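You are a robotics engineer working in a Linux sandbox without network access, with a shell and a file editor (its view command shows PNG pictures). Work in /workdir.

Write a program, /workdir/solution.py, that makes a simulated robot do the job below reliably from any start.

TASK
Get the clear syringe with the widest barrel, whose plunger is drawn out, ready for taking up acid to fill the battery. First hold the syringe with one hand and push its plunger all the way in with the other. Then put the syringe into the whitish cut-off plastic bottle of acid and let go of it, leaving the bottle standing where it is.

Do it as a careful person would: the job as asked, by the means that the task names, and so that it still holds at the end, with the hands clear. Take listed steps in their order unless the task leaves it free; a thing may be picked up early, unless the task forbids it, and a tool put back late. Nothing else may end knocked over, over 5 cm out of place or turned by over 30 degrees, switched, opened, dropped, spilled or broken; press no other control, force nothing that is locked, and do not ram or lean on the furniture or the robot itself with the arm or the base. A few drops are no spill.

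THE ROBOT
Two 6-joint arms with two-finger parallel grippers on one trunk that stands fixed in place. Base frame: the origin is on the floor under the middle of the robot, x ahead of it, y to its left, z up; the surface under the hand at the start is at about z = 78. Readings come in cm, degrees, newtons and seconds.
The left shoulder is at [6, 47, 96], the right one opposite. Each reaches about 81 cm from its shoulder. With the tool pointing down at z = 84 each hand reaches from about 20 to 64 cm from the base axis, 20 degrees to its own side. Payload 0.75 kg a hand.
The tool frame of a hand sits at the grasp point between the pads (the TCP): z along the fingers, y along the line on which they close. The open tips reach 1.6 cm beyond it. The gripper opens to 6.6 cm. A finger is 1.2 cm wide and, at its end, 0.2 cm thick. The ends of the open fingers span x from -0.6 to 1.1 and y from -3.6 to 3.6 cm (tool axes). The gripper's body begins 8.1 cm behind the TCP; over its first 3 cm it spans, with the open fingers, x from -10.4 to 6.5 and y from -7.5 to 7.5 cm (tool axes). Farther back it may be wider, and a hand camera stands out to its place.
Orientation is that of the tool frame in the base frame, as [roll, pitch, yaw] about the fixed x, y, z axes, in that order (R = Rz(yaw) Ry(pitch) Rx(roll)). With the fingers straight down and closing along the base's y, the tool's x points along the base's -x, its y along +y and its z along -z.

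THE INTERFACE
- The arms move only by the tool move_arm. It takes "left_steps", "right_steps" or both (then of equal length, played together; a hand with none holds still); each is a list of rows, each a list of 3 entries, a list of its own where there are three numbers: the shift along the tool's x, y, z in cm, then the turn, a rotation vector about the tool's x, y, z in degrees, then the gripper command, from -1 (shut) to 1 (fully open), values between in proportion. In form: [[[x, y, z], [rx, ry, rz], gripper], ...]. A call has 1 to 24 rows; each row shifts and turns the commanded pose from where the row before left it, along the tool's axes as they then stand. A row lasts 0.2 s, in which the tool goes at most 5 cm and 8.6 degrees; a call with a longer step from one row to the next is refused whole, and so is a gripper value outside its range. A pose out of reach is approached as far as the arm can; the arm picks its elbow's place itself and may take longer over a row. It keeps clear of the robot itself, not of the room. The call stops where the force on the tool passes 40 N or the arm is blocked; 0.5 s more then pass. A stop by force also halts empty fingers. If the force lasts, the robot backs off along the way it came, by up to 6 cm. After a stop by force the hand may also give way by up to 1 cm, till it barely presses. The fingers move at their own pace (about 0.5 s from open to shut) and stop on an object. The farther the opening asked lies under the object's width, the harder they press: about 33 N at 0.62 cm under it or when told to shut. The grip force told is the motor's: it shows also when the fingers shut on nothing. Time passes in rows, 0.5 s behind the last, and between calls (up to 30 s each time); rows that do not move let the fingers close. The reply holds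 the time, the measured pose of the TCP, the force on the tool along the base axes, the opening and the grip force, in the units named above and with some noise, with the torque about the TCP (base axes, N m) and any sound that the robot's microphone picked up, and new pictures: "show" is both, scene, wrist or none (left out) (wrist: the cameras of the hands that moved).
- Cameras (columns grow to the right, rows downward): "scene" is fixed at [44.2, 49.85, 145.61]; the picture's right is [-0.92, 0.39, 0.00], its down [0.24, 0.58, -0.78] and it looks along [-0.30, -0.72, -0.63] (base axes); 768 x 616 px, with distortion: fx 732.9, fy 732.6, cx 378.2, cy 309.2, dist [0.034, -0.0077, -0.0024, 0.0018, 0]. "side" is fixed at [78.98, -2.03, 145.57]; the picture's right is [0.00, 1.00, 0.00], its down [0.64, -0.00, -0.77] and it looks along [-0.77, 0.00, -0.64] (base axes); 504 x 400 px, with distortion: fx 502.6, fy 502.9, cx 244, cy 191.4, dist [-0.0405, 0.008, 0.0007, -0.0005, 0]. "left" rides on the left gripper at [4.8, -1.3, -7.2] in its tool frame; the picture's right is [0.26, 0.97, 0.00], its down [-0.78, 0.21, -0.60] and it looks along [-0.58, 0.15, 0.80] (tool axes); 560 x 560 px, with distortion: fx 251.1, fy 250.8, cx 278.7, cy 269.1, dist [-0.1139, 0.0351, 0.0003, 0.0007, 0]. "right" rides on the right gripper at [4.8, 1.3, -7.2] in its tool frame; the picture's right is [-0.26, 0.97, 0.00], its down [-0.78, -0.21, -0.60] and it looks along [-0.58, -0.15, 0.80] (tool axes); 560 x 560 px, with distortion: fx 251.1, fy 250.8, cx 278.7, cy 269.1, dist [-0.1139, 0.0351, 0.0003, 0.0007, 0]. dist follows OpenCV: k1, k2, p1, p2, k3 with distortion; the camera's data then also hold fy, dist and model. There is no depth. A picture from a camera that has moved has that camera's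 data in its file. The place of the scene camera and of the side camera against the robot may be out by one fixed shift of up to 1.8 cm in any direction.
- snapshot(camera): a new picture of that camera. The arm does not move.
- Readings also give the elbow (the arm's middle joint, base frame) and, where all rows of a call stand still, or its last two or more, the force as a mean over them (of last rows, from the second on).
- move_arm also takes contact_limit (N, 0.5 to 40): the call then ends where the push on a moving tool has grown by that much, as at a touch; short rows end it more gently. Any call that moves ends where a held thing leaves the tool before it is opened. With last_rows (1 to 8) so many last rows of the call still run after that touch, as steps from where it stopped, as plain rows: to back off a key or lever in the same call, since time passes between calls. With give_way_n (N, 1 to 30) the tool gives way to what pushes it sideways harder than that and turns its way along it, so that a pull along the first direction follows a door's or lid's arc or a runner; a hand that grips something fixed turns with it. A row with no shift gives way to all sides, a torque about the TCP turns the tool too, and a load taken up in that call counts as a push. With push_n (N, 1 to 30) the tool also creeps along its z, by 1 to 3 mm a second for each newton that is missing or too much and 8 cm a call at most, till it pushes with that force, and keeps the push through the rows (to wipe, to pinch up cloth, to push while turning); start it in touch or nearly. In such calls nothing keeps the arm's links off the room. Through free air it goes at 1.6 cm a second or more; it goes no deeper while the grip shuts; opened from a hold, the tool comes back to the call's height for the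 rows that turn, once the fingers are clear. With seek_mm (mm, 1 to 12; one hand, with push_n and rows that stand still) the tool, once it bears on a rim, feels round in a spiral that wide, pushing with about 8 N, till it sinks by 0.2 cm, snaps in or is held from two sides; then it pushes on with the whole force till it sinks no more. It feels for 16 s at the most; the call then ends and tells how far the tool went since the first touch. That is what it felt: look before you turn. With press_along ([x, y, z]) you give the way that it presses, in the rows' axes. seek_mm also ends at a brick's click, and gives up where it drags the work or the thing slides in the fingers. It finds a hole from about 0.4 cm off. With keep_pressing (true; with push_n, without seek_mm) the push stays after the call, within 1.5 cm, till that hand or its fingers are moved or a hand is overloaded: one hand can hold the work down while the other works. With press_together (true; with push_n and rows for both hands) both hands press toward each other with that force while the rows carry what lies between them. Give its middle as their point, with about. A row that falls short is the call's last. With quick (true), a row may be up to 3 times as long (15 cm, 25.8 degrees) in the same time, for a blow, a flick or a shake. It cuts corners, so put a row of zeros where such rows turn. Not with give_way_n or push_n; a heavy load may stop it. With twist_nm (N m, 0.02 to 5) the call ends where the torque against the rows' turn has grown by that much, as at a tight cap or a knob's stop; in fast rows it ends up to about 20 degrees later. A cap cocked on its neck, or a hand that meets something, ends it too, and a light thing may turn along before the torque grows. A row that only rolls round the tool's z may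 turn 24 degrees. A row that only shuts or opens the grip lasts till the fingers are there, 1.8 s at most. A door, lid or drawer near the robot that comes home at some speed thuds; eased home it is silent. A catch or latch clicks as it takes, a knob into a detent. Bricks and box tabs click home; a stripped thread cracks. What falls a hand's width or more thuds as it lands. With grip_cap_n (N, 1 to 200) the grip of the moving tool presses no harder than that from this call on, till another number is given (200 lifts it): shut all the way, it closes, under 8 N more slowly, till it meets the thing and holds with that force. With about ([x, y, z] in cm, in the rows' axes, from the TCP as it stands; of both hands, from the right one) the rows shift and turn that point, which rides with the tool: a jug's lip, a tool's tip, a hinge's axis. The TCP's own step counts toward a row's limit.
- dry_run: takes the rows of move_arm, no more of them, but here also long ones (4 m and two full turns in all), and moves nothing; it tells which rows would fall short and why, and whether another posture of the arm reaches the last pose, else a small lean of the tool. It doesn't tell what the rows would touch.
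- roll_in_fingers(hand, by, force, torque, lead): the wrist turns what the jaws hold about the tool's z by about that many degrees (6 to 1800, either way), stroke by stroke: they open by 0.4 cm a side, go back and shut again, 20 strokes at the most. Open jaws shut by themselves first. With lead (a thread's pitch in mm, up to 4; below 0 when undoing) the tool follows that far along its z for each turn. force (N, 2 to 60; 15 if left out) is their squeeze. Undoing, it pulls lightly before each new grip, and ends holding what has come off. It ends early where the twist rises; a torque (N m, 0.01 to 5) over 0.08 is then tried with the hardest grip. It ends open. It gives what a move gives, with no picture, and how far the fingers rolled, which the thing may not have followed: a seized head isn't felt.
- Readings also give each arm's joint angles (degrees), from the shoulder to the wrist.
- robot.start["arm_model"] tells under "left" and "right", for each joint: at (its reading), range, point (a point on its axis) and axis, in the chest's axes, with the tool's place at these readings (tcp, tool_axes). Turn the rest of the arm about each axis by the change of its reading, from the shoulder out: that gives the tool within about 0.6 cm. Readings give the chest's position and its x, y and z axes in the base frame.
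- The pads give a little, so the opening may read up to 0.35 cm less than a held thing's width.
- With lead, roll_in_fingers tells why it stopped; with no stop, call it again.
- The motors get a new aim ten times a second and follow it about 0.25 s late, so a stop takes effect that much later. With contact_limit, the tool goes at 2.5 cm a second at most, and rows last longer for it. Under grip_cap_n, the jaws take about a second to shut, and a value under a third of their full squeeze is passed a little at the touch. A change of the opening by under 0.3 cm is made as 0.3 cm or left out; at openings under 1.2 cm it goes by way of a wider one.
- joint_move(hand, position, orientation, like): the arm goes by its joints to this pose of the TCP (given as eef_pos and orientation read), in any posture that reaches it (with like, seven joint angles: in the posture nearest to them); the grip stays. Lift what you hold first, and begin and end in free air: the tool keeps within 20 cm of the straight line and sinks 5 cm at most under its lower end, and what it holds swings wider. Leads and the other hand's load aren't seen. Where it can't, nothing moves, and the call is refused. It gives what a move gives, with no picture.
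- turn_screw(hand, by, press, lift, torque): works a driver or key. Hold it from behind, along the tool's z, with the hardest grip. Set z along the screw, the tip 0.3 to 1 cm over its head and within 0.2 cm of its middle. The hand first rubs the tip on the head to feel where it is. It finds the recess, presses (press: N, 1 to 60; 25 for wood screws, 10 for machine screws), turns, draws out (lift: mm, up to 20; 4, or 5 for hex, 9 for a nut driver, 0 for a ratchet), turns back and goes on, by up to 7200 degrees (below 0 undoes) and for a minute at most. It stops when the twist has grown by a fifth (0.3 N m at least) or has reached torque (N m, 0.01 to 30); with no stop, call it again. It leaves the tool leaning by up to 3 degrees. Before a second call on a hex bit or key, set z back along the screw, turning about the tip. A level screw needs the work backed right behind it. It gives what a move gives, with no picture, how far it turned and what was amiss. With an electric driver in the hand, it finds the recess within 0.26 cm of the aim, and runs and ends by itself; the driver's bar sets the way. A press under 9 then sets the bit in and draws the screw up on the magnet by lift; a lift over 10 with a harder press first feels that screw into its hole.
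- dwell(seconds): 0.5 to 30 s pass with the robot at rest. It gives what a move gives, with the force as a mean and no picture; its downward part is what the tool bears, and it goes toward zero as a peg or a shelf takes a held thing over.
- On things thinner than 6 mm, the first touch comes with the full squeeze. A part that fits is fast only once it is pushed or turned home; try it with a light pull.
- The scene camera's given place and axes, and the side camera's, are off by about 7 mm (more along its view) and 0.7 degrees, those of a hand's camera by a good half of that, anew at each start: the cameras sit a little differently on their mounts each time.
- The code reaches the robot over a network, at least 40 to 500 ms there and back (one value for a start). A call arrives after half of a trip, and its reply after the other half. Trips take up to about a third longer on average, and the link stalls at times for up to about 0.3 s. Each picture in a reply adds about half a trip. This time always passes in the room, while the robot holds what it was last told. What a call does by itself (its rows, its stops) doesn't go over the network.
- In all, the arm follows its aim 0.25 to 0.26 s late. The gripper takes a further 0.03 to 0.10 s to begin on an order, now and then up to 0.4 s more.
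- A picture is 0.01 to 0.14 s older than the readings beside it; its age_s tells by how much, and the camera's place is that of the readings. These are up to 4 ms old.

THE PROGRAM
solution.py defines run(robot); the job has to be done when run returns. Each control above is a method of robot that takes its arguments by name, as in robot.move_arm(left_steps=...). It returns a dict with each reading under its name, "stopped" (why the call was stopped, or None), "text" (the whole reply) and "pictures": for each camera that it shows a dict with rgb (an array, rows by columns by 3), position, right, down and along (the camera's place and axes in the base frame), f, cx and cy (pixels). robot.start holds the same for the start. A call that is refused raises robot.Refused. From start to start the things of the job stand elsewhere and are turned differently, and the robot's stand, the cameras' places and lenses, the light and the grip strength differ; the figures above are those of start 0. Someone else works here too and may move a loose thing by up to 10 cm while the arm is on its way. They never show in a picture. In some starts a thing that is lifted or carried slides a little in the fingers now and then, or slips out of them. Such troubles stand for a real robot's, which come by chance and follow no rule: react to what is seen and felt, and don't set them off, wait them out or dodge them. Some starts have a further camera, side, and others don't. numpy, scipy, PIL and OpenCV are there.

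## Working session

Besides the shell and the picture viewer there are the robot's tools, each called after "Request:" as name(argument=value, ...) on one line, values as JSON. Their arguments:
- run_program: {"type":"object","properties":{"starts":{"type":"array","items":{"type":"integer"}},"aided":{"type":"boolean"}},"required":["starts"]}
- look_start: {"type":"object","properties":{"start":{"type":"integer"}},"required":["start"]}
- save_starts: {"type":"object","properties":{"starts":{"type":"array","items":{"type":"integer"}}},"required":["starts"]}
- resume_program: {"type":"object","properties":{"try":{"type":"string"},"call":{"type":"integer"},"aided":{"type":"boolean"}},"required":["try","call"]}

Start 0 reads:
time_s: 0.0
left_eef_pos: [26.03, 12.81, 112.66]
left_orientation: [179.5, -0.4, -180.0]
left_contact_force: [0.2, -0.2, 0.1]
left_ft_torque: [-0.05, -0.05, 0.01]
left_grip_width: 6.6
left_grasp_force: 0.2
left_joint angles: [59.6, 9.8, 0.0, 64.7, 0.1, 106.2, 59.6]
left_elbow: [11.6, 37.5, 124.61]
right_eef_pos: [28.34, -6.32, 109.04]
right_orientation: [-179.4, -0.4, -179.8]
right_contact_force: [0.5, -1.5, -1.2]
right_ft_torque: [0.08, -0.04, 0.03]
right_grip_width: 6.6
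right_grasp_force: 0.0
right_joint angles: [61.2, 24.3, 0.0, 50.1, 0.1, 106.4, 61.0]
right_elbow: [14.58, -31.39, 120.89]
chest position: [0.01, -0.01, 96.0]
chest axes: [[1.0, 0.0, 0.0], [0.0, 1.0, 0.0], [0.0, 0.0, 1.0]]
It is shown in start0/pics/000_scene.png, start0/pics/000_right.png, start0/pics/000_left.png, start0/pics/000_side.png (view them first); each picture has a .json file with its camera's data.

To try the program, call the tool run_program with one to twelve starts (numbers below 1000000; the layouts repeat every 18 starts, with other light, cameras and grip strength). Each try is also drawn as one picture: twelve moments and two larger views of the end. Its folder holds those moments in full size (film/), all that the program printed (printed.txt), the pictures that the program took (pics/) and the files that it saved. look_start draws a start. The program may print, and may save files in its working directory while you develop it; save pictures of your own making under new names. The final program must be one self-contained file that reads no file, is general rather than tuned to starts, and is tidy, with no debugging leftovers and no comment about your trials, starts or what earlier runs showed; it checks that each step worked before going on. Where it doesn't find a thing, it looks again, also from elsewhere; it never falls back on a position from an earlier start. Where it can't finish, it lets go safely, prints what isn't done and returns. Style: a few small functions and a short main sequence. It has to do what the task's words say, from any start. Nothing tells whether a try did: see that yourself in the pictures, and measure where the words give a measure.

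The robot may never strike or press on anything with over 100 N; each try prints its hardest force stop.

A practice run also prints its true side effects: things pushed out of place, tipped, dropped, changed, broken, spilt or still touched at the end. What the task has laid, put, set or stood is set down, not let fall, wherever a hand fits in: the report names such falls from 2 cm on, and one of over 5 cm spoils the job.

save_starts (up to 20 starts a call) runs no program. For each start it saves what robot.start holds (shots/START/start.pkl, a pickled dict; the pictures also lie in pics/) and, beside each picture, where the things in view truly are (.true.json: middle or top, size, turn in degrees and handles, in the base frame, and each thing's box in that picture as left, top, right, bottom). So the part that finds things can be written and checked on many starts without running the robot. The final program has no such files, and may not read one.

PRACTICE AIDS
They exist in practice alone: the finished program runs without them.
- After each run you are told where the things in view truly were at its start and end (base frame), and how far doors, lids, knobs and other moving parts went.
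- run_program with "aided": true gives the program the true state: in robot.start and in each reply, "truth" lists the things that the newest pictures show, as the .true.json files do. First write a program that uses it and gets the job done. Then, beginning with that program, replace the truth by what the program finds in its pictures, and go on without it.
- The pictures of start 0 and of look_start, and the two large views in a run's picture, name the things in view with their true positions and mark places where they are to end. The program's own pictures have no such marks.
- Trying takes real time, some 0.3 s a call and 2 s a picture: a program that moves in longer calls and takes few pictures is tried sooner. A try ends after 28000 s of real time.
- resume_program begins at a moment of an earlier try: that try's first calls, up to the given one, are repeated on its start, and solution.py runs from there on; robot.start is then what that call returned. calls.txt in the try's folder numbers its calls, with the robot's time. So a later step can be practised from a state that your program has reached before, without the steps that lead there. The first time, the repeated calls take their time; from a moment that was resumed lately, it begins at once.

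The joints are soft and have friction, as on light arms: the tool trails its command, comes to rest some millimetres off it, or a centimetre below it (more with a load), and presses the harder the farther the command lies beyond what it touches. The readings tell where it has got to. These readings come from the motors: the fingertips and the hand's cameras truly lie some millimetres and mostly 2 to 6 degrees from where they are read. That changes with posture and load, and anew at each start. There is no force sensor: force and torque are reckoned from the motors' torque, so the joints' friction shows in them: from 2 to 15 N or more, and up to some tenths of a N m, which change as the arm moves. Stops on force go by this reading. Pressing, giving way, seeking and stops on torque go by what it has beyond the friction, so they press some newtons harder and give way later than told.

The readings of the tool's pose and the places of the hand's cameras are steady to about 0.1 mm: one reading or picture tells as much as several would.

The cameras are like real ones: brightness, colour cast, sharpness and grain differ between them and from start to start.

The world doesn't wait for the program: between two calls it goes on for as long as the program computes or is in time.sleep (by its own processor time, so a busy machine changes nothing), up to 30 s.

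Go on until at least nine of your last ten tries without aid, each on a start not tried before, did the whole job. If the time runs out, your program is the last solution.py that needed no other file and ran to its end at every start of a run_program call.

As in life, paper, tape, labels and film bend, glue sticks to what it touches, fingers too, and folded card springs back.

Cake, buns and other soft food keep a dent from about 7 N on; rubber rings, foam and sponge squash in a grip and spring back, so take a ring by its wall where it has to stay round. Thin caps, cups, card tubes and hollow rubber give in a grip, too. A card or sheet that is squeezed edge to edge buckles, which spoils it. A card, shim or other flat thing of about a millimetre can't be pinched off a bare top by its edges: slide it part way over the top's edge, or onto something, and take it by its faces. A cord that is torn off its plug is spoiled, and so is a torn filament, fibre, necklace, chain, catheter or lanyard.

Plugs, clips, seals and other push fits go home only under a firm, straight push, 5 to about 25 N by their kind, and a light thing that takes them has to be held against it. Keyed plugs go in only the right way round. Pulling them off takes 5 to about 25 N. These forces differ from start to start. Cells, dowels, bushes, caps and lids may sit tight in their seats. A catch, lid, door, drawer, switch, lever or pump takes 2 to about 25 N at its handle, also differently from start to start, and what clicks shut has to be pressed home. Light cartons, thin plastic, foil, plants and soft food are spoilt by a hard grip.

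```bash
cd /workdir && ls -laR . | head -50 && for f in start0/pics/*.json; do echo $f; cat $f; echo; done; nproc; free -g; python3 -c "import cv2, scipy, numpy; print(cv2.__version__, scipy.__version__, numpy.__version__)"; pip list 2>/dev/null
```

```text
.:
total 16
drwxr-xr-x  4 agent agent 4096 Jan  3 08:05 .
drwxr-xr-x 22 root  root  4096 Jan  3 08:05 ..
drwxr-xr-x  2 agent agent 4096 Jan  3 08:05 pics
drwxr-xr-x  3 agent agent 4096 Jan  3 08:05 start0

./pics:
total 8
drwxr-xr-x 2 agent agent 4096 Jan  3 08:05 .
drwxr-xr-x 4 agent agent 4096 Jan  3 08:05 ..

./start0:
total 12
drwxr-xr-x 3 agent agent 4096 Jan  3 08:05 .
drwxr-xr-x 4 agent agent 4096 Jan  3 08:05 ..
drwxr-xr-x 2 agent agent 4096 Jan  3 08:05 pics

./start0/pics:
total 1856
drwxr-xr-x 2 agent agent   4096 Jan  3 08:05 .
drwxr-xr-x 3 agent agent   4096 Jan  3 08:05 ..
-rw-r--r-- 1 agent agent    273 Jan  1  1970 000_left.json
-rw-r--r-- 1 agent agent 490847 Jan  1  1970 000_left.png
-rw-r--r-- 1 agent agent    276 Jan  1  1970 000_right.json
-rw-r--r-- 1 agent agent 443744 Jan  1  1970 000_right.png
-rw-r--r-- 1 agent agent    270 Jan  1  1970 000_scene.json
-rw-r--r-- 1 agent agent 714135 Jan  1  1970 000_scene.png
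-rw-r--r-- 1 agent agent    270 Jan  1  1970 000_side.json
-rw-r--r-- 1 agent agent 221057 Jan  1  1970 000_side.png
start0/pics/000_left.json
{"position": [21.21, 11.41, 119.84], "right": [-0.256, 0.9666, 0.0114], "down": [0.7806, 0.1997, 0.5922], "along": [0.5702, 0.1605, -0.8057], "f": 251.1, "cx": 278.7, "cy": 269.1, "fy": 250.8, "dist": [-0.1139, 0.0351, 0.0003, 0.0007, 0], "model": "radial", "age_s": 0.033}
start0/pics/000_right.json
{"position": [23.59, -5.17, 116.27], "right": [0.2527, 0.9674, -0.0118], "down": [0.7812, -0.1968, 0.5925], "along": [0.5708, -0.1589, -0.8055], "f": 251.1, "cx": 278.7, "cy": 269.1, "fy": 250.8, "dist": [-0.1139, 0.0351, 0.0003, 0.0007, 0], "model": "radial", "age_s": 0.028}
start0/pics/000_scene.json
{"position": [44.2, 49.85, 145.61], "right": [-0.9223, 0.3864, 0.0], "down": [0.243, 0.58, -0.7775], "along": [-0.3004, -0.7172, -0.6288], "f": 732.9, "cx": 378.2, "cy": 309.2, "fy": 732.6, "dist": [0.034, -0.0077, -0.0024, 0.0018, 0], "model": "radial", "age_s": 0.082}
start0/pics/000_side.json
{"position": [78.98, -2.03, 145.57], "right": [0.0005, 1.0, 0.0], "down": [0.6435, -0.0003, -0.7654], "along": [-0.7654, 0.0004, -0.6435], "f": 502.6, "cx": 244.0, "cy": 191.4, "fy": 502.9, "dist": [-0.0405, 0.008, 0.0007, -0.0005, 0], "model": "radial", "age_s": 0.077}
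2
               total        used        free      shared  buff/cache   available
Mem:               3           0           3           0           0           3
Swap:              0           0           0
4.12.0 1.16.1 2.3.5
```

View /workdir/start0/pics/000_scene.png

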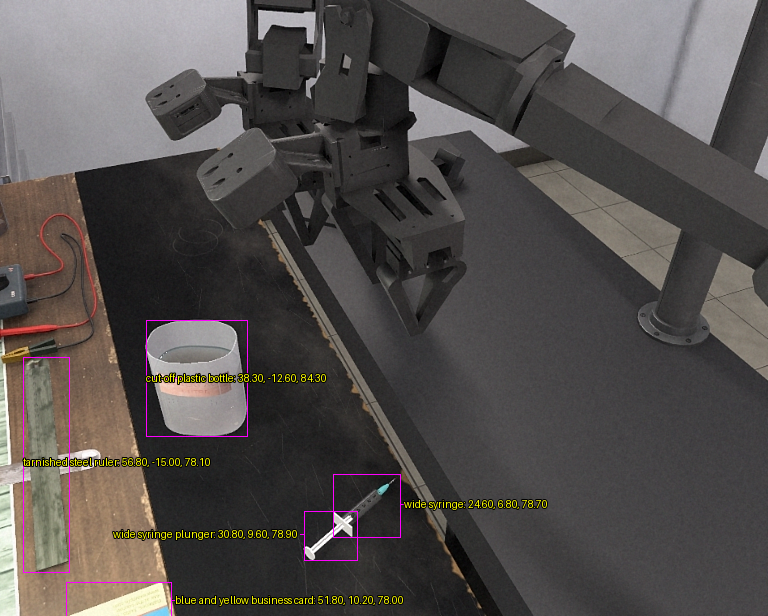

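View /workdir/start0/pics/000_right.png

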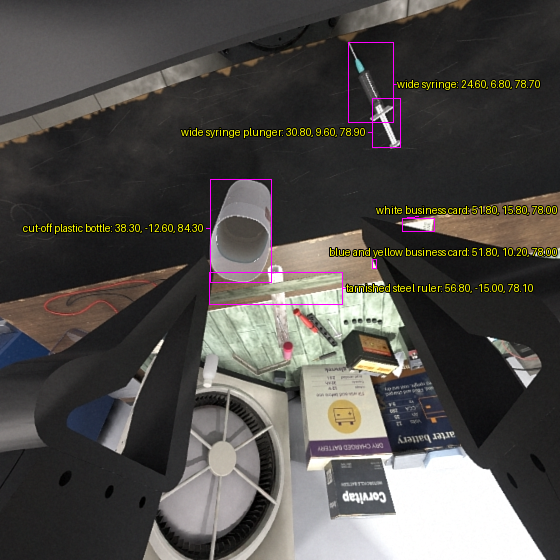

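View /workdir/start0/pics/000_left.png

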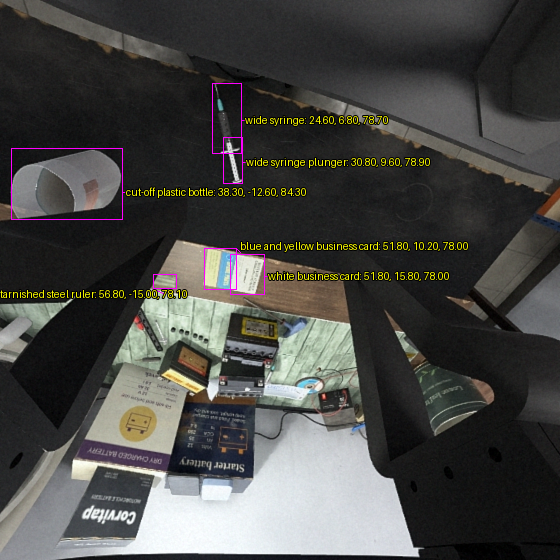

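View /workdir/start0/pics/000_side.png

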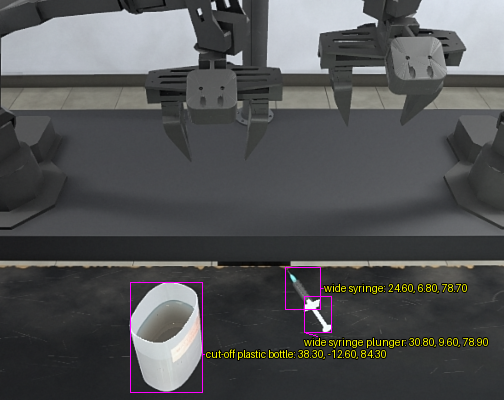

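Request:
save_starts(starts=[0,1,2,3,4,5,6,7,8,9,10,11,12,13,14,15,16,17])

```text
shots/0: start.pkl, pics/000_scene.true.json, pics/000_right.true.json, pics/000_left.true.json, pics/000_side.true.json
shots/1: start.pkl, pics/000_scene.true.json, pics/000_right.true.json, pics/000_left.true.json, pics/000_side.true.json
shots/2: start.pkl, pics/000_scene.true.json, pics/000_right.true.json, pics/000_left.true.json, pics/000_side.true.json
shots/3: start.pkl, pics/000_scene.true.json, pics/000_right.true.json, pics/000_left.true.json, pics/000_side.true.json
shots/4: start.pkl, pics/000_scene.true.json, pics/000_right.true.json, pics/000_left.true.json, pics/000_side.true.json
shots/5: start.pkl, pics/000_scene.true.json, pics/000_right.true.json, pics/000_left.true.json, pics/000_side.true.json
shots/6: start.pkl, pics/000_scene.true.json, pics/000_right.true.json, pics/000_left.true.json, pics/000_side.true.json
shots/7: start.pkl, pics/000_scene.true.json, pics/000_right.true.json, pics/000_left.true.json, pics/000_side.true.json
shots/8: start.pkl, pics/000_scene.true.json, pics/000_right.true.json, pics/000_left.true.json, pics/000_side.true.json
shots/9: start.pkl, pics/000_scene.true.json, pics/000_right.true.json, pics/000_left.true.json, pics/000_side.true.json
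shots/10: start.pkl, pics/000_scene.true.json, pics/000_right.true.json, pics/000_left.true.json, pics/000_side.true.json
shots/11: start.pkl, pics/000_scene.true.json, pics/000_right.true.json, pics/000_left.true.json, pics/000_side.true.json
shots/12: start.pkl, pics/000_scene.true.json, pics/000_right.true.json, pics/000_left.true.json, pics/000_side.true.json
shots/13: start.pkl, pics/000_scene.true.json, pics/000_right.true.json, pics/000_left.true.json, pics/000_side.true.json
shots/14: start.pkl, pics/000_scene.true.json, pics/000_right.true.json, pics/000_left.true.json, pics/000_side.true.json
shots/15: start.pkl, pics/000_scene.true.json, pics/000_right.true.json, pics/000_left.true.json, pics/000_side.true.json
shots/16: start.pkl, pics/000_scene.true.json, pics/000_right.true.json, pics/000_left.true.json, pics/000_side.true.json
shots/17: start.pkl, pics/000_scene.true.json, pics/000_right.true.json, pics/000_left.true.json, pics/000_side.true.json
```

```bash
cd /workdir && ls -R shots/0 shots/1; cat shots/0/pics/000_scene.true.json; echo; python3 -c "
import pickle
d=pickle.load(open('shots/0/start.pkl','rb'))
for k,v in d.items():
    if k=='pictures':
        for c,p in v.items(): print(c,{a:(b if a!='rgb' else b.shape) for a,b in p.items()})
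    else: print(k,':',v)
"
```

```text
shots/0:
pics
start.pkl

shots/0/pics:
000_left.json
000_left.png
000_left.true.json
000_right.json
000_right.png
000_right.true.json
000_scene.json
000_scene.png
000_scene.true.json
000_side.json
000_side.png
000_side.true.json

shots/1:
pics
start.pkl

shots/1/pics:
000_left.json
000_left.png
000_left.true.json
000_right.json
000_right.png
000_right.true.json
000_scene.json
000_scene.png
000_scene.true.json
000_side.json
000_side.png
000_side.true.json
{"time_s": 0.0, "things": [{"name": "wide syringe", "centre": [24.6, 6.8, 78.7], "size": [9.2, 2.8, 1.6], "yaw": -156.0, "tilt": 1, "foot_top_z": [77.8, 79.6], "box": [333, 474, 400, 537]}, {"name": "wide syringe plunger", "centre": [30.8, 9.6, 78.9], "handles": [[33.1, 10.6, 78.9]], "moves": "slides", "axis": [0.91, 0.41, 0.02], "now": 3.5, "shut_open": [0.0, 4.2], "box": [304, 511, 357, 560]}, {"name": "cut-off plastic bottle", "centre": [38.3, -12.6, 84.3], "size": [9.8, 7.2, 12.5], "yaw": -27.0, "tilt": 0, "foot_top_z": [78.0, 90.5], "box": [146, 320, 247, 436]}, {"name": "blue and yellow business card", "centre": [51.8, 10.2, 78.0], "size": [9.0, 5.5, 0.0], "yaw": 1.0, "tilt": 0, "foot_top_z": [78.0, 78.0], "box": [66, 582, 171, 622]}, {"name": "white business card", "centre": [51.8, 15.8, 78.0], "size": [9.0, 5.5, 0.0], "yaw": 1.0, "tilt": 0, "foot_top_z": [78.0, 78.0]}, {"name": "tarnished steel ruler", "centre": [56.8, -15.0, 78.1], "size": [33.0, 3.0, 0.1], "yaw": -91.0, "tilt": 0, "foot_top_z": [78.0, 78.3], "box": [23, 357, 69, 572]}]}
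stopped : None
text : time_s: 0.0
left_eef_pos: [26.03, 12.81, 112.66]
left_orientation: [179.5, -0.4, -180.0]
left_contact_force: [0.2, -0.2, 0.1]
left_ft_torque: [-0.05, -0.05, 0.01]
left_grip_width: 6.6
left_grasp_force: 0.2
left_joint angles: [59.6, 9.8, 0.0, 64.7, 0.1, 106.2, 59.6]
left_elbow: [11.6, 37.5, 124.61]
right_eef_pos: [28.34, -6.32, 109.04]
right_orientation: [-179.4, -0.4, -179.8]
right_contact_force: [0.5, -1.5, -1.2]
right_ft_torque: [0.08, -0.04, 0.03]
right_grip_width: 6.6
right_grasp_force: 0.0
right_joint angles: [61.2, 24.3, 0.0, 50.1, 0.1, 106.4, 61.0]
right_elbow: [14.58, -31.39, 120.89]
chest position: [0.01, -0.01, 96.0]
chest axes: [[1.0, 0.0, 0.0], [0.0, 1.0, 0.0], [0.0, 0.0, 1.0]]
time_s : 0.0
left_eef_pos : [26.03, 12.81, 112.66]
left_orientation : [179.5, -0.4, -180.0]
left_contact_force : [0.2, -0.2, 0.1]
left_ft_torque : [-0.05, -0.05, 0.01]
left_grip_width : 6.6
left_grasp_force : 0.2
left_joint angles : [59.6, 9.8, 0.0, 64.7, 0.1, 106.2, 59.6]
left_elbow : [11.6, 37.5, 124.61]
right_eef_pos : [28.34, -6.32, 109.04]
right_orientation : [-179.4, -0.4, -179.8]
right_contact_force : [0.5, -1.5, -1.2]
right_ft_torque : [0.08, -0.04, 0.03]
right_grip_width : 6.6
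right_grasp_force : 0.0
right_joint angles : [61.2, 24.3, 0.0, 50.1, 0.1, 106.4, 61.0]
right_elbow : [14.58, -31.39, 120.89]
chest position : [0.01, -0.01, 96.0]
chest axes : [[1.0, 0.0, 0.0], [0.0, 1.0, 0.0], [0.0, 0.0, 1.0]]
scene {'position': array([ 44.2 ,  49.85, 145.61]), 'right': array([-0.9223,  0.3864,  0.    ]), 'down': array([ 0.243 ,  0.58  , -0.7775]), 'along': array([-0.3004, -0.7172, -0.6288]), 'f': 732.9, 'cx': 378.2, 'cy': 309.2, 'fy': 732.6, 'dist': array([ 0.034 , -0.0077, -0.0024,  0.0018,  0.    ]), 'model': 'radial', 'age_s': 0.082, 'rgb': (616, 768, 3)}
right {'position': array([ 23.59,  -5.17, 116.27]), 'right': array([ 0.2527,  0.9674, -0.0118]), 'down': array([ 0.7812, -0.1968,  0.5925]), 'along': array([ 0.5708, -0.1589, -0.8055]), 'f': 251.1, 'cx': 278.7, 'cy': 269.1, 'fy': 250.8, 'dist': array([-0.1139,  0.0351,  0.0003,  0.0007,  0.    ]), 'model': 'radial', 'age_s': 0.028, 'rgb': (560, 560, 3)}
left {'position': array([ 21.21,  11.41, 119.84]), 'right': array([-0.256 ,  0.9666,  0.0114]), 'down': array([0.7806, 0.1997, 0.5922]), 'along': array([ 0.5702,  0.1605, -0.8057]), 'f': 251.1, 'cx': 278.7, 'cy': 269.1, 'fy': 250.8, 'dist': array([-0.1139,  0.0351,  0.0003,  0.0007,  0.    ]), 'model': 'radial', 'age_s': 0.033, 'rgb': (560, 560, 3)}
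side {'position': array([ 78.98,  -2.03, 145.57]), 'right': array([5.e-04, 1.e+00, 0.e+00]), 'down': array([ 6.435e-01, -3.000e-04, -7.654e-01]), 'along': array([-7.654e-01,  4.000e-04, -6.435e-01]), 'f': 502.6, 'cx': 244.0, 'cy': 191.4, 'fy': 502.9, 'dist': array([-0.0405,  0.008 ,  0.0007, -0.0005,  0.    ]), 'model': 'radial', 'age_s': 0.077, 'rgb': (400, 504, 3)}
arm_model : {'left': {'at': [59.59, 9.78, 0.0, 64.66, 0.13, 106.23, 59.56], 'range': [[-175.0, 175.0], [-104.0, 70.0], [0.0, 0.0], [2.0, 178.0], [-175.0, 175.0], [-105.0, 126.0], [-175.0, 175.0]], 'point': [[6.0, 47.0, -4.81], [6.0, 47.0, 0.0], [6.0, 47.0, 0.0], [11.55, 37.55, 28.55], [21.3, 20.93, 33.92], [26.18, 12.62, 36.6], [26.1, 12.72, 26.13]], 'axis': [[0.0, 0.0, -1.0], [0.8624, 0.5062, 0.0], [0.0, 0.0, 0.0], [0.8624, 0.5062, 0.0], [-0.4877, 0.8308, -0.2682], [0.8627, 0.5057, -0.0021], [0.0078, -0.009, 0.9999]], 'slides': [False, False, False, False, False, False, False], 'tcp': [26.03, 12.8, 16.63], 'tool_axes': [[-1.0, 0.0002, 0.007], [0.0003, 1.0, 0.009], [-0.007, 0.009, -0.9999]]}, 'right': {'at': [61.19, 24.29, 0.0, 50.06, 0.12, 106.38, 60.99], 'range': [[-175.0, 175.0], [-104.0, 70.0], [0.0, 0.0], [2.0, 178.0], [-175.0, 175.0], [-105.0, 126.0], [-175.0, 175.0]], 'point': [[6.0, -47.0, -4.8], [6.0, -47.0, 0.0], [6.0, -47.0, 0.0], [14.56, -31.43, 24.9], [23.85, -14.56, 30.29], [28.49, -6.12, 32.99], [28.4, -6.23, 22.52]], 'axis': [[0.0, 0.0, 1.0], [-0.8762, 0.482, 0.0], [0.0, 0.0, 0.0], [-0.8762, 0.482, 0.0], [0.4641, 0.8437, 0.2698], [-0.8764, 0.4815, 0.002], [-0.0079, -0.0102, -0.9999]], 'slides': [False, False, False, False, False, False, False], 'tcp': [28.34, -6.33, 13.02], 'tool_axes': [[-1.0, -0.0032, 0.0071], [-0.0033, 0.9999, -0.0102], [-0.0071, -0.0102, -0.9999]]}}
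```

```bash
cd /workdir && python3 -c "
import json,pickle,glob
for s in range(18):
    d=pickle.load(open(f'shots/{s}/start.pkl','rb'))
    print('==',s,list(d['pictures']),d['left_eef_pos'],d['right_eef_pos'],d['chest position'], d['pictures']['scene']['position'])
    seen={}
    for f in glob.glob(f'shots/{s}/pics/*.true.json'):
        t=json.load(open(f))
        t=t if isinstance(t,list) else t.get('things',t)
        for o in t:
            seen[o['name']]={k:v for k,v in o.items() if k not in('name','box')}
    for k,v in seen.items(): print('  ',k,v)
"
```

```text
== 0 ['scene', 'right', 'left', 'side'] [26.03, 12.81, 112.66] [28.34, -6.32, 109.04] [0.01, -0.01, 96.0] [ 44.2   49.85 145.61]
   wide syringe {'centre': [24.6, 6.8, 78.7], 'size': [9.2, 2.8, 1.6], 'yaw': -156.0, 'tilt': 1, 'foot_top_z': [77.8, 79.6]}
   wide syringe plunger {'centre': [30.8, 9.6, 78.9], 'handles': [[33.1, 10.6, 78.9]], 'moves': 'slides', 'axis': [0.91, 0.41, 0.02], 'now': 3.5, 'shut_open': [0.0, 4.2]}
   cut-off plastic bottle {'centre': [38.3, -12.6, 84.3], 'size': [9.8, 7.2, 12.5], 'yaw': -27.0, 'tilt': 0, 'foot_top_z': [78.0, 90.5]}
   blue and yellow business card {'centre': [51.8, 10.2, 78.0], 'size': [9.0, 5.5, 0.0], 'yaw': 1.0, 'tilt': 0, 'foot_top_z': [78.0, 78.0]}
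   white business card {'centre': [51.8, 15.8, 78.0], 'size': [9.0, 5.5, 0.0], 'yaw': 1.0, 'tilt': 0, 'foot_top_z': [78.0, 78.0]}
   tarnished steel ruler {'centre': [56.8, -15.0, 78.1], 'size': [33.0, 3.0, 0.1], 'yaw': -91.0, 'tilt': 0, 'foot_top_z': [78.0, 78.3]}
== 1 ['scene', 'right', 'left', 'side'] [26.99, 10.75, 111.99] [31.53, -16.2, 109.07] [-0.01, -0.0, 96.01] [ 66.95  59.82 174.16]
   wide syringe {'centre': [38.6, 0.3, 78.7], 'size': [9.2, 2.8, 1.6], 'yaw': -103.0, 'tilt': 1, 'foot_top_z': [77.8, 79.6]}
   wide syringe plunger {'centre': [40.1, 6.9, 78.9], 'handles': [[40.6, 9.4, 78.9]], 'moves': 'slides', 'axis': [0.22, 0.97, 0.02], 'now': 3.5, 'shut_open': [0.0, 4.2]}
   cut-off plastic bottle {'centre': [40.1, -19.1, 84.3], 'size': [9.8, 7.2, 12.5], 'yaw': -13.0, 'tilt': 0, 'foot_top_z': [78.0, 90.5]}
   tarnished steel ruler {'centre': [56.8, -15.0, 78.1], 'size': [33.0, 3.0, 0.1], 'yaw': -91.0, 'tilt': 0, 'foot_top_z': [78.0, 78.3]}
   blue and yellow business card {'centre': [51.9, 10.1, 78.0], 'size': [9.0, 5.5, 0.0], 'yaw': 0.0, 'tilt': 0, 'foot_top_z': [78.0, 78.0]}
   white business card {'centre': [51.8, 15.7, 78.0], 'size': [9.0, 5.5, 0.0], 'yaw': 0.0, 'tilt': 0, 'foot_top_z': [78.0, 78.0]}
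   voltmeter clip {'centre': [57.2, -32.0, 78.5], 'size': [6.7, 1.1, 1.0], 'yaw': 5.0, 'tilt': 0, 'foot_top_z': [78.0, 79.0]}
   voltmeter clip jaw {'centre': [57.1, -33.0, 78.5], 'handles': [[54.8, -33.8, 78.5]], 'moves': 'turns', 'axis': [0.0, 0.0, -1.0], 'pivot': [57.5, -32.5, 78.5], 'now': -0.0, 'shut_open': [0.0, 27.0]}
== 2 ['scene', 'right', 'left', 'side'] [28.25, 6.77, 108.91] [37.53, -29.89, 109.14] [0.01, 0.01, 95.99] [ 69.09 -59.73 141.6 ]
   wide syringe {'centre': [35.9, -4.4, 78.7], 'size': [9.2, 2.8, 1.6], 'yaw': -82.0, 'tilt': 1, 'foot_top_z': [77.8, 79.6]}
   wide syringe plunger {'centre': [34.9, 2.3, 78.9], 'handles': [[34.5, 4.8, 78.9]], 'moves': 'slides', 'axis': [-0.14, 0.99, 0.02], 'now': 3.5, 'shut_open': [0.0, 4.2]}
   cut-off plastic bottle {'centre': [28.1, -39.8, 84.3], 'size': [9.8, 7.2, 12.5], 'yaw': 130.0, 'tilt': 0, 'foot_top_z': [78.0, 90.5]}
   voltmeter clip {'centre': [57.2, -32.0, 78.5], 'size': [6.7, 1.1, 1.0], 'yaw': 5.0, 'tilt': 0, 'foot_top_z': [78.0, 79.0]}
   voltmeter clip jaw {'centre': [57.1, -33.0, 78.5], 'handles': [[54.8, -33.8, 78.5]], 'moves': 'turns', 'axis': [0.0, 0.0, -1.0], 'pivot': [57.5, -32.5, 78.5], 'now': -0.0, 'shut_open': [0.0, 27.0]}
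   black meter lead {'centre': [50.1, -47.2, 78.3], 'corners': [[53.9, -32.0, 78.5], [49.9, -32.7, 78.2], [50.6, -60.7, 78.4], [51.0, -60.4, 78.3]], 'top_z': 79.2}
   red test probe {'centre': [58.9, -37.3, 78.8], 'size': [11.1, 1.8, 1.8], 'yaw': -8.0, 'tilt': 4, 'foot_top_z': [77.5, 80.1]}
   blue and yellow business card {'centre': [51.9, 10.1, 78.0], 'size': [9.0, 5.5, 0.0], 'yaw': 0.0, 'tilt': 0, 'foot_top_z': [78.0, 78.0]}
   voltmeter dial {'centre': [60.2, -46.0, 81.5], 'handles': [[60.2, -46.0, 82.0]], 'moves': 'turns', 'axis': [0.0, 0.0, 1.0], 'pivot': [60.2, -46.0, 81.0], 'now': 0.0, 'shut_open': [0.0, 55.0]}
   white business card {'centre': [51.8, 15.7, 78.0], 'size': [9.0, 5.5, 0.0], 'yaw': 0.0, 'tilt': 0, 'foot_top_z': [78.0, 78.0]}
   tarnished steel ruler {'centre': [56.8, -15.0, 78.1], 'size': [33.0, 3.0, 0.1], 'yaw': -91.0, 'tilt': 0, 'foot_top_z': [78.0, 78.3]}
   red probe lead {'centre': [50.3, -53.0, 78.2], 'corners': [[52.3, -66.6, 78.2], [53.4, -36.5, 78.4], [49.4, -36.7, 78.2], [49.9, -67.0, 78.2]], 'top_z': 79.2}
   needle voltmeter {'centre': [62.8, -46.0, 79.7], 'size': [9.4, 14.9, 3.4], 'yaw': -90.0, 'tilt': 0, 'foot_top_z': [78.0, 81.4]}
== 3 ['scene', 'right', 'left', 'side'] [29.87, 19.16, 111.47] [27.45, -9.44, 109.06] [0.01, 0.01, 96.0] [ 86.03   7.97 154.78]
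   wide syringe {'centre': [42.6, 14.5, 78.7], 'size': [9.2, 2.8, 1.6], 'yaw': 73.0, 'tilt': 1, 'foot_top_z': [77.8, 79.6]}
   wide syringe plunger {'centre': [40.7, 8.0, 78.9], 'handles': [[39.9, 5.6, 78.9]], 'moves': 'slides', 'axis': [-0.29, -0.96, 0.02], 'now': 3.5, 'shut_open': [0.0, 4.2]}
   cut-off plastic bottle {'centre': [53.2, -9.8, 84.3], 'size': [9.8, 7.2, 12.5], 'yaw': 178.0, 'tilt': 0, 'foot_top_z': [78.0, 90.5]}
== 4 ['scene', 'right', 'left', 'side'] [28.18, 7.03, 108.94] [30.31, -18.39, 109.08] [-0.0, 0.02, 95.99] [ 75.07  27.24 143.88]
   wide syringe {'centre': [43.2, 4.9, 78.7], 'size': [9.2, 2.8, 1.6], 'yaw': 112.0, 'tilt': 1, 'foot_top_z': [77.8, 79.6]}
   wide syringe plunger {'centre': [45.8, -1.4, 78.9], 'handles': [[46.8, -3.7, 78.9]], 'moves': 'slides', 'axis': [0.38, -0.92, 0.02], 'now': 3.5, 'shut_open': [0.0, 4.2]}
   cut-off plastic bottle {'centre': [29.8, -12.1, 84.3], 'size': [9.8, 7.2, 12.5], 'yaw': 44.0, 'tilt': 0, 'foot_top_z': [78.0, 90.5]}
   blue and yellow business card {'centre': [56.8, 15.2, 78.0], 'size': [9.0, 5.5, 0.0], 'yaw': 1.0, 'tilt': 0, 'foot_top_z': [78.0, 78.0]}
   white business card {'centre': [56.8, 20.8, 78.0], 'size': [9.0, 5.5, 0.0], 'yaw': 1.0, 'tilt': 0, 'foot_top_z': [78.0, 78.0]}
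   voltmeter clip {'centre': [62.2, -27.0, 78.5], 'size': [6.7, 1.1, 1.0], 'yaw': 5.0, 'tilt': 0, 'foot_top_z': [78.0, 79.0]}
   tarnished steel ruler {'centre': [61.8, -10.0, 78.1], 'size': [33.0, 3.0, 0.1], 'yaw': -91.0, 'tilt': 0, 'foot_top_z': [78.0, 78.3]}
== 5 ['scene', 'right', 'left', 'side'] [26.97, 10.83, 109.04] [29.91, -18.94, 109.16] [0.01, 0.0, 96.0] [ 70.38  31.1  148.66]
   wide syringe {'centre': [45.8, 4.4, 78.7], 'size': [9.2, 2.8, 1.6], 'yaw': 12.0, 'tilt': 1, 'foot_top_z': [77.8, 79.6]}
   wide syringe plunger {'centre': [39.2, 3.1, 78.9], 'handles': [[36.7, 2.5, 78.9]], 'moves': 'slides', 'axis': [-0.98, -0.2, 0.02], 'now': 3.5, 'shut_open': [0.0, 4.2]}
   cut-off plastic bottle {'centre': [34.0, -25.3, 84.3], 'size': [9.8, 7.2, 12.5], 'yaw': 8.0, 'tilt': 0, 'foot_top_z': [78.0, 90.5]}
   blue and yellow business card {'centre': [56.9, 10.1, 78.0], 'size': [9.0, 5.5, 0.0], 'yaw': 0.0, 'tilt': 0, 'foot_top_z': [78.0, 78.0]}
   white business card {'centre': [56.8, 15.7, 78.0], 'size': [9.0, 5.5, 0.0], 'yaw': 0.0, 'tilt': 0, 'foot_top_z': [78.0, 78.0]}
   tarnished steel ruler {'centre': [61.8, -15.0, 78.1], 'size': [33.0, 3.0, 0.1], 'yaw': -91.0, 'tilt': 0, 'foot_top_z': [78.0, 78.3]}
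== 6 ['scene', 'right', 'left', 'side'] [28.27, 6.57, 109.04] [31.78, -27.28, 111.86] [-0.0, 0.0, 95.99] [-19.15 -37.78 152.4 ]
   wide syringe {'centre': [24.5, -8.0, 78.7], 'size': [9.2, 2.8, 1.6], 'yaw': -101.0, 'tilt': 1, 'foot_top_z': [77.8, 79.6]}
   wide syringe plunger {'centre': [25.8, -1.4, 78.9], 'handles': [[26.3, 1.1, 78.9]], 'moves': 'slides', 'axis': [0.19, 0.98, 0.02], 'now': 3.5, 'shut_open': [0.0, 4.2]}
   cut-off plastic bottle {'centre': [35.5, -17.2, 84.3], 'size': [9.8, 7.2, 12.5], 'yaw': -78.0, 'tilt': 0, 'foot_top_z': [78.0, 90.5]}
   blue and yellow business card {'centre': [51.9, 5.1, 78.0], 'size': [9.0, 5.5, 0.0], 'yaw': 0.0, 'tilt': 0, 'foot_top_z': [78.0, 78.0]}
   white business card {'centre': [51.8, 10.7, 78.0], 'size': [9.0, 5.5, 0.0], 'yaw': 0.0, 'tilt': 0, 'foot_top_z': [78.0, 78.0]}
   tarnished steel ruler {'centre': [56.8, -20.0, 78.1], 'size': [33.0, 3.0, 0.1], 'yaw': -91.0, 'tilt': 0, 'foot_top_z': [78.0, 78.3]}
   voltmeter clip {'centre': [57.2, -37.0, 78.5], 'size': [6.7, 1.1, 1.0], 'yaw': 5.0, 'tilt': 0, 'foot_top_z': [78.0, 79.0]}
   voltmeter clip jaw {'centre': [57.1, -38.0, 78.5], 'handles': [[54.8, -38.8, 78.5]], 'moves': 'turns', 'axis': [0.0, 0.0, -1.0], 'pivot': [57.5, -37.5, 78.5], 'now': -0.0, 'shut_open': [0.0, 27.0]}
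== 7 ['scene', 'right', 'left', 'side'] [26.72, 11.38, 109.02] [27.06, -10.45, 108.96] [0.01, -0.01, 96.0] [ 51.71  46.07 145.32]
   wide syringe {'centre': [41.2, 3.3, 78.7], 'size': [9.2, 2.8, 1.6], 'yaw': -82.0, 'tilt': 1, 'foot_top_z': [77.8, 79.6]}
   wide syringe plunger {'centre': [40.3, 10.0, 78.9], 'handles': [[40.0, 12.5, 78.9]], 'moves': 'slides', 'axis': [-0.14, 0.99, 0.02], 'now': 3.5, 'shut_open': [0.0, 4.2]}
   cut-off plastic bottle {'centre': [42.9, -19.7, 84.3], 'size': [9.8, 7.2, 12.5], 'yaw': -85.0, 'tilt': 0, 'foot_top_z': [78.0, 90.5]}
   blue and yellow business card {'centre': [56.9, 15.1, 78.0], 'size': [9.0, 5.5, 0.0], 'yaw': 0.0, 'tilt': 0, 'foot_top_z': [78.0, 78.0]}
   white business card {'centre': [56.8, 20.7, 78.0], 'size': [9.0, 5.5, 0.0], 'yaw': 0.0, 'tilt': 0, 'foot_top_z': [78.0, 78.0]}
== 8 ['scene', 'right', 'left', 'side'] [27.07, 31.9, 117.17] [30.06, -46.95, 115.78] [-0.0, 0.02, 96.01] [ 91.44  20.73 146.76]
   wide syringe {'centre': [27.6, 23.0, 78.7], 'size': [9.2, 2.8, 1.6], 'yaw': 156.0, 'tilt': 1, 'foot_top_z': [77.8, 79.6]}
   wide syringe plunger {'centre': [33.8, 20.2, 78.9], 'handles': [[36.1, 19.2, 78.9]], 'moves': 'slides', 'axis': [0.92, -0.4, 0.02], 'now': 3.5, 'shut_open': [0.0, 4.2]}
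   cut-off plastic bottle {'centre': [40.6, 10.5, 84.3], 'size': [9.8, 7.2, 12.5], 'yaw': -90.0, 'tilt': 0, 'foot_top_z': [78.0, 90.5]}
   black meter lead {'centre': [50.1, -47.2, 78.3], 'corners': [[53.9, -32.0, 78.5], [49.9, -32.7, 78.2], [50.6, -60.7, 78.4], [51.0, -60.4, 78.3]], 'top_z': 79.2}
   red probe lead {'centre': [50.3, -53.0, 78.2], 'corners': [[52.3, -66.6, 78.2], [53.4, -36.5, 78.4], [49.4, -36.7, 78.2], [49.9, -67.0, 78.2]], 'top_z': 79.2}
== 9 ['scene', 'right', 'left', 'side'] [26.08, 12.81, 109.12] [27.43, -9.7, 112.83] [-0.0, 0.01, 96.01] [ 76.43 -83.09 154.37]
   wide syringe {'centre': [37.0, 2.8, 78.7], 'size': [9.2, 2.8, 1.6], 'yaw': -130.0, 'tilt': 1, 'foot_top_z': [77.8, 79.6]}
   wide syringe plunger {'centre': [41.4, 8.0, 78.9], 'handles': [[43.0, 9.9, 78.9]], 'moves': 'slides', 'axis': [0.64, 0.77, 0.02], 'now': 3.5, 'shut_open': [0.0, 4.2]}
   cut-off plastic bottle {'centre': [39.3, -16.5, 84.3], 'size': [9.8, 7.2, 12.5], 'yaw': 104.0, 'tilt': 0, 'foot_top_z': [78.0, 90.5]}
   blue and yellow business card {'centre': [51.8, 10.2, 78.0], 'size': [9.0, 5.5, 0.0], 'yaw': 1.0, 'tilt': 0, 'foot_top_z': [78.0, 78.0]}
   white business card {'centre': [51.8, 15.8, 78.0], 'size': [9.0, 5.5, 0.0], 'yaw': 1.0, 'tilt': 0, 'foot_top_z': [78.0, 78.0]}
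== 10 ['scene', 'right', 'left', 'side'] [28.59, 5.19, 109.03] [36.77, -27.71, 109.11] [0.0, -0.01, 96.02] [100.34  37.71 169.26]
   wide syringe {'centre': [46.4, 0.0, 78.7], 'size': [9.2, 2.8, 1.6], 'yaw': 136.0, 'tilt': 1, 'foot_top_z': [77.8, 79.6]}
   wide syringe plunger {'centre': [51.3, -4.7, 78.9], 'handles': [[53.1, -6.5, 78.9]], 'moves': 'slides', 'axis': [0.72, -0.7, 0.02], 'now': 3.5, 'shut_open': [0.0, 4.2]}
   cut-off plastic bottle {'centre': [46.1, -29.3, 84.3], 'size': [9.8, 7.2, 12.5], 'yaw': -70.0, 'tilt': 0, 'foot_top_z': [78.0, 90.5]}
   black meter lead {'centre': [55.1, -42.2, 78.3], 'corners': [[58.9, -27.0, 78.5], [54.9, -27.7, 78.2], [55.6, -55.7, 78.4], [56.0, -55.4, 78.3]], 'top_z': 79.2}
   voltmeter clip {'centre': [62.2, -27.0, 78.5], 'size': [6.7, 1.1, 1.0], 'yaw': 5.0, 'tilt': 0, 'foot_top_z': [78.0, 79.0]}
   voltmeter clip jaw {'centre': [62.1, -28.0, 78.5], 'handles': [[59.8, -28.7, 78.5]], 'moves': 'turns', 'axis': [0.0, 0.0, -1.0], 'pivot': [62.5, -27.5, 78.5], 'now': -0.0, 'shut_open': [0.0, 27.0]}
   red test probe {'centre': [63.9, -32.3, 78.8], 'size': [11.1, 1.8, 1.8], 'yaw': -8.0, 'tilt': 4, 'foot_top_z': [77.5, 80.1]}
   red probe lead {'centre': [55.3, -48.0, 78.2], 'corners': [[57.3, -61.6, 78.2], [58.4, -31.5, 78.4], [54.4, -31.7, 78.2], [54.9, -62.0, 78.2]], 'top_z': 79.2}
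   voltmeter dial {'centre': [65.2, -41.0, 81.5], 'handles': [[65.2, -41.0, 82.0]], 'moves': 'turns', 'axis': [0.0, 0.0, 1.0], 'pivot': [65.2, -41.0, 81.0], 'now': 0.0, 'shut_open': [0.0, 55.0]}
   blue and yellow business card {'centre': [56.8, 15.2, 78.0], 'size': [9.0, 5.5, 0.0], 'yaw': 1.0, 'tilt': 0, 'foot_top_z': [78.0, 78.0]}
   tarnished steel ruler {'centre': [61.8, -10.0, 78.1], 'size': [33.0, 3.0, 0.1], 'yaw': -91.0, 'tilt': 0, 'foot_top_z': [78.0, 78.3]}
   white business card {'centre': [56.8, 20.8, 78.0], 'size': [9.0, 5.5, 0.0], 'yaw': 1.0, 'tilt': 0, 'foot_top_z': [78.0, 78.0]}
== 11 ['scene', 'right', 'left', 'side'] [39.7, 46.95, 112.22] [31.1, -27.96, 112.76] [-0.02, -0.0, 96.02] [-34.27 -32.62 148.79]
   wide syringe {'centre': [28.8, -12.1, 78.7], 'size': [9.2, 2.8, 1.6], 'yaw': -135.0, 'tilt': 1, 'foot_top_z': [77.8, 79.6]}
   wide syringe plunger {'centre': [33.6, -7.3, 78.9], 'handles': [[35.4, -5.5, 78.9]], 'moves': 'slides', 'axis': [0.71, 0.7, 0.02], 'now': 3.5, 'shut_open': [0.0, 4.2]}
   cut-off plastic bottle {'centre': [34.9, -25.0, 84.3], 'size': [9.8, 7.2, 12.5], 'yaw': -15.0, 'tilt': 0, 'foot_top_z': [78.0, 90.5]}
   wallet flap {'centre': [58.6, 62.2, 79.5], 'handles': [[60.6, 66.5, 79.9]], 'moves': 'turns', 'axis': [0.91, -0.42, 0.0], 'pivot': [56.6, 57.9, 78.7], 'now': -0.0, 'shut_open': [0.0, 178.0]}
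   black wallet {'centre': [58.6, 62.2, 78.8], 'size': [9.8, 12.6, 0.7], 'yaw': -115.0, 'tilt': 5, 'foot_top_z': [78.0, 79.5]}
   tarnished steel ruler {'centre': [56.8, -20.0, 78.1], 'size': [33.0, 3.0, 0.1], 'yaw': -91.0, 'tilt': 0, 'foot_top_z': [78.0, 78.3]}
   voltmeter clip {'centre': [57.2, -37.0, 78.5], 'size': [6.7, 1.1, 1.0], 'yaw': 5.0, 'tilt': 0, 'foot_top_z': [78.0, 79.0]}
   voltmeter clip jaw {'centre': [57.1, -38.0, 78.5], 'handles': [[54.8, -38.8, 78.5]], 'moves': 'turns', 'axis': [0.0, 0.0, -1.0], 'pivot': [57.5, -37.5, 78.5], 'now': -0.0, 'shut_open': [0.0, 27.0]}
   white glue tube cap {'centre': [67.7, 56.7, 79.5], 'size': [0.8, 0.7, 2.0], 'yaw': -105.0, 'tilt': 78, 'foot_top_z': [78.9, 80.1]}
== 12 ['scene', 'right', 'left', 'side'] [28.11, 7.35, 109.01] [27.93, -21.91, 114.78] [-0.02, -0.0, 96.0] [ 79.41  18.74 137.14]
   wide syringe {'centre': [25.0, 3.3, 78.7], 'size': [9.2, 2.8, 1.6], 'yaw': 79.0, 'tilt': 1, 'foot_top_z': [77.8, 79.6]}
   wide syringe plunger {'centre': [23.7, -3.3, 78.9], 'handles': [[23.2, -5.8, 78.9]], 'moves': 'slides', 'axis': [-0.2, -0.98, 0.02], 'now': 3.5, 'shut_open': [0.0, 4.2]}
   cut-off plastic bottle {'centre': [39.6, -17.7, 84.3], 'size': [9.8, 7.2, 12.5], 'yaw': 90.0, 'tilt': 0, 'foot_top_z': [78.0, 90.5]}
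   blue and yellow business card {'centre': [51.8, 15.2, 78.0], 'size': [9.0, 5.5, 0.0], 'yaw': 1.0, 'tilt': 0, 'foot_top_z': [78.0, 78.0]}
   white business card {'centre': [51.8, 20.8, 78.0], 'size': [9.0, 5.5, 0.0], 'yaw': 1.0, 'tilt': 0, 'foot_top_z': [78.0, 78.0]}
== 13 ['scene', 'right', 'left', 'side'] [27.22, 10.2, 109.09] [27.49, -9.24, 109.04] [0.01, 0.0, 95.98] [ 75.05 -27.69 154.42]
   wide syringe {'centre': [44.2, 1.0, 78.7], 'size': [9.2, 2.8, 1.6], 'yaw': -88.0, 'tilt': 1, 'foot_top_z': [77.8, 79.6]}
   wide syringe plunger {'centre': [44.0, 7.8, 78.9], 'handles': [[44.0, 10.3, 78.9]], 'moves': 'slides', 'axis': [-0.03, 1.0, 0.02], 'now': 3.5, 'shut_open': [0.0, 4.2]}
   cut-off plastic bottle {'centre': [37.7, -22.7, 84.3], 'size': [9.8, 7.2, 12.5], 'yaw': -178.0, 'tilt': 0, 'foot_top_z': [78.0, 90.5]}
   blue and yellow business card {'centre': [56.9, 10.1, 78.0], 'size': [9.0, 5.5, 0.0], 'yaw': 0.0, 'tilt': 0, 'foot_top_z': [78.0, 78.0]}
   white business card {'centre': [56.8, 15.7, 78.0], 'size': [9.0, 5.5, 0.0], 'yaw': 0.0, 'tilt': 0, 'foot_top_z': [78.0, 78.0]}
== 14 ['scene', 'right', 'left', 'side'] [34.22, 24.05, 109.12] [28.57, -5.36, 111.09] [-0.01, -0.01, 95.99] [ 79.25   1.09 157.87]
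   wide syringe {'centre': [31.0, 18.4, 78.7], 'size': [9.2, 2.8, 1.6], 'yaw': 174.0, 'tilt': 1, 'foot_top_z': [77.8, 79.6]}
   wide syringe plunger {'centre': [37.8, 17.7, 78.9], 'handles': [[40.3, 17.4, 78.9]], 'moves': 'slides', 'axis': [0.99, -0.1, 0.02], 'now': 3.5, 'shut_open': [0.0, 4.2]}
   cut-off plastic bottle {'centre': [41.7, -21.2, 84.3], 'size': [9.8, 7.2, 12.5], 'yaw': -47.0, 'tilt': 0, 'foot_top_z': [78.0, 90.5]}
   white business card {'centre': [51.8, 20.8, 78.0], 'size': [9.0, 5.5, 0.0], 'yaw': 1.0, 'tilt': 0, 'foot_top_z': [78.0, 78.0]}
   blue and yellow business card {'centre': [51.8, 15.2, 78.0], 'size': [9.0, 5.5, 0.0], 'yaw': 1.0, 'tilt': 0, 'foot_top_z': [78.0, 78.0]}
   open motorcycle battery {'centre': [66.1, 24.8, 82.4], 'size': [11.3, 7.0, 8.8], 'yaw': -91.0, 'tilt': 0, 'foot_top_z': [78.0, 86.8]}
   blue T-handle wrench {'centre': [61.4, 28.3, 78.6], 'size': [15.7, 8.1, 2.0], 'yaw': -114.0, 'tilt': 4, 'foot_top_z': [77.0, 80.3]}
   tarnished steel ruler {'centre': [56.8, -10.0, 78.1], 'size': [33.0, 3.0, 0.1], 'yaw': -91.0, 'tilt': 0, 'foot_top_z': [78.0, 78.3]}
== 15 ['scene', 'right', 'left', 'side'] [29.52, 19.69, 114.27] [28.15, -6.93, 109.01] [-0.02, 0.01, 96.0] [ 86.46 -21.4  142.11]
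   wide syringe {'centre': [40.2, 8.2, 78.7], 'size': [9.2, 2.8, 1.6], 'yaw': -44.0, 'tilt': 1, 'foot_top_z': [77.8, 79.6]}
   wide syringe plunger {'centre': [35.4, 12.9, 78.9], 'handles': [[33.5, 14.7, 78.9]], 'moves': 'slides', 'axis': [-0.72, 0.7, 0.02], 'now': 3.5, 'shut_open': [0.0, 4.2]}
   cut-off plastic bottle {'centre': [42.3, -18.0, 84.3], 'size': [9.8, 7.2, 12.5], 'yaw': -127.0, 'tilt': 0, 'foot_top_z': [78.0, 90.5]}
== 16 ['scene', 'right', 'left', 'side'] [29.92, 18.99, 109.1] [26.86, -11.03, 111.43] [-0.0, 0.01, 95.98] [ 90.85 -37.57 141.31]
   wide syringe {'centre': [53.2, 8.9, 78.7], 'size': [9.2, 2.8, 1.6], 'yaw': -7.0, 'tilt': 1, 'foot_top_z': [77.8, 79.6]}
   wide syringe plunger {'centre': [46.5, 9.6, 78.9], 'handles': [[44.0, 9.9, 78.9]], 'moves': 'slides', 'axis': [-0.99, 0.12, 0.02], 'now': 3.5, 'shut_open': [0.0, 4.2]}
   cut-off plastic bottle {'centre': [60.3, -11.7, 84.3], 'size': [9.8, 7.2, 12.5], 'yaw': -73.0, 'tilt': 0, 'foot_top_z': [78.0, 90.5]}
== 17 ['scene', 'right', 'left', 'side'] [26.84, 11.05, 111.11] [30.04, -18.78, 109.1] [0.0, 0.0, 95.99] [ -9.51  44.15 142.84]
   wide syringe {'centre': [31.6, 6.1, 78.7], 'size': [9.2, 2.8, 1.6], 'yaw': 68.0, 'tilt': 1, 'foot_top_z': [77.8, 79.6]}
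   wide syringe plunger {'centre': [29.0, -0.2, 78.9], 'handles': [[28.0, -2.5, 78.9]], 'moves': 'slides', 'axis': [-0.38, -0.92, 0.02], 'now': 3.5, 'shut_open': [0.0, 4.2]}
   cut-off plastic bottle {'centre': [33.2, -16.2, 84.3], 'size': [9.8, 7.2, 12.5], 'yaw': -91.0, 'tilt': 0, 'foot_top_z': [78.0, 90.5]}
   blue and yellow business card {'centre': [51.8, 10.2, 78.0], 'size': [9.0, 5.5, 0.0], 'yaw': 1.0, 'tilt': 0, 'foot_top_z': [78.0, 78.0]}
   tarnished steel ruler {'centre': [56.8, -15.0, 78.1], 'size': [33.0, 3.0, 0.1], 'yaw': -91.0, 'tilt': 0, 'foot_top_z': [78.0, 78.3]}
   white business card {'centre': [51.8, 15.8, 78.0], 'size': [9.0, 5.5, 0.0], 'yaw': 1.0, 'tilt': 0, 'foot_top_z': [78.0, 78.0]}
   voltmeter clip {'centre': [57.2, -32.0, 78.5], 'size': [6.7, 1.1, 1.0], 'yaw': 5.0, 'tilt': 0, 'foot_top_z': [78.0, 79.0]}
   voltmeter clip jaw {'centre': [57.1, -33.0, 78.5], 'handles': [[54.8, -33.7, 78.5]], 'moves': 'turns', 'axis': [0.0, 0.0, -1.0], 'pivot': [57.5, -32.5, 78.5], 'now': -0.0, 'shut_open': [0.0, 27.0]}
```

```bash
cd /workdir && mkdir -p dev && cat > dev/mont.py <<'E'
import cv2,numpy as np,sys
def mont(files,out,cols,w,labels=None):
    ims=[]
    for i,f in enumerate(files):
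        im=cv2.imread(f) if isinstance(f,str) else f
        h=int(w*im.shape[0]/im.shape[1]); im=cv2.resize(im,(w,h),interpolation=cv2.INTER_AREA if w<im.shape[1] else cv2.INTER_CUBIC)
        cv2.putText(im,str(labels[i] if labels else i),(5,20),0,0.6,(0,255,255),2)
        ims.append(im)
    H=max(i.shape[0] for i in ims)
    ims=[np.pad(i,((0,H-i.shape[0]),(0,0),(0,0))) for i in ims]
    while len(ims)%cols: ims.append(np.zeros_like(ims[0]))
    cv2.imwrite(out,np.vstack([np.hstack(ims[i:i+cols]) for i in range(0,len(ims),cols)]))
if __name__=='__main__':
    mont(sys.argv[4:],sys.argv[1],int(sys.argv[2]),int(sys.argv[3]),[f.split('/')[-1][:-4] for f in sys.argv[4:]])
E
python3 -c "
import sys; sys.path.insert(0,'dev')
from mont import mont
for c in ['scene','side','left','right']:
    mont([f'shots/{s}/pics/000_{c}.png' for s in range(18)],f'dev/m_{c}.png',5,400)
"
```

```text
(no output)
```

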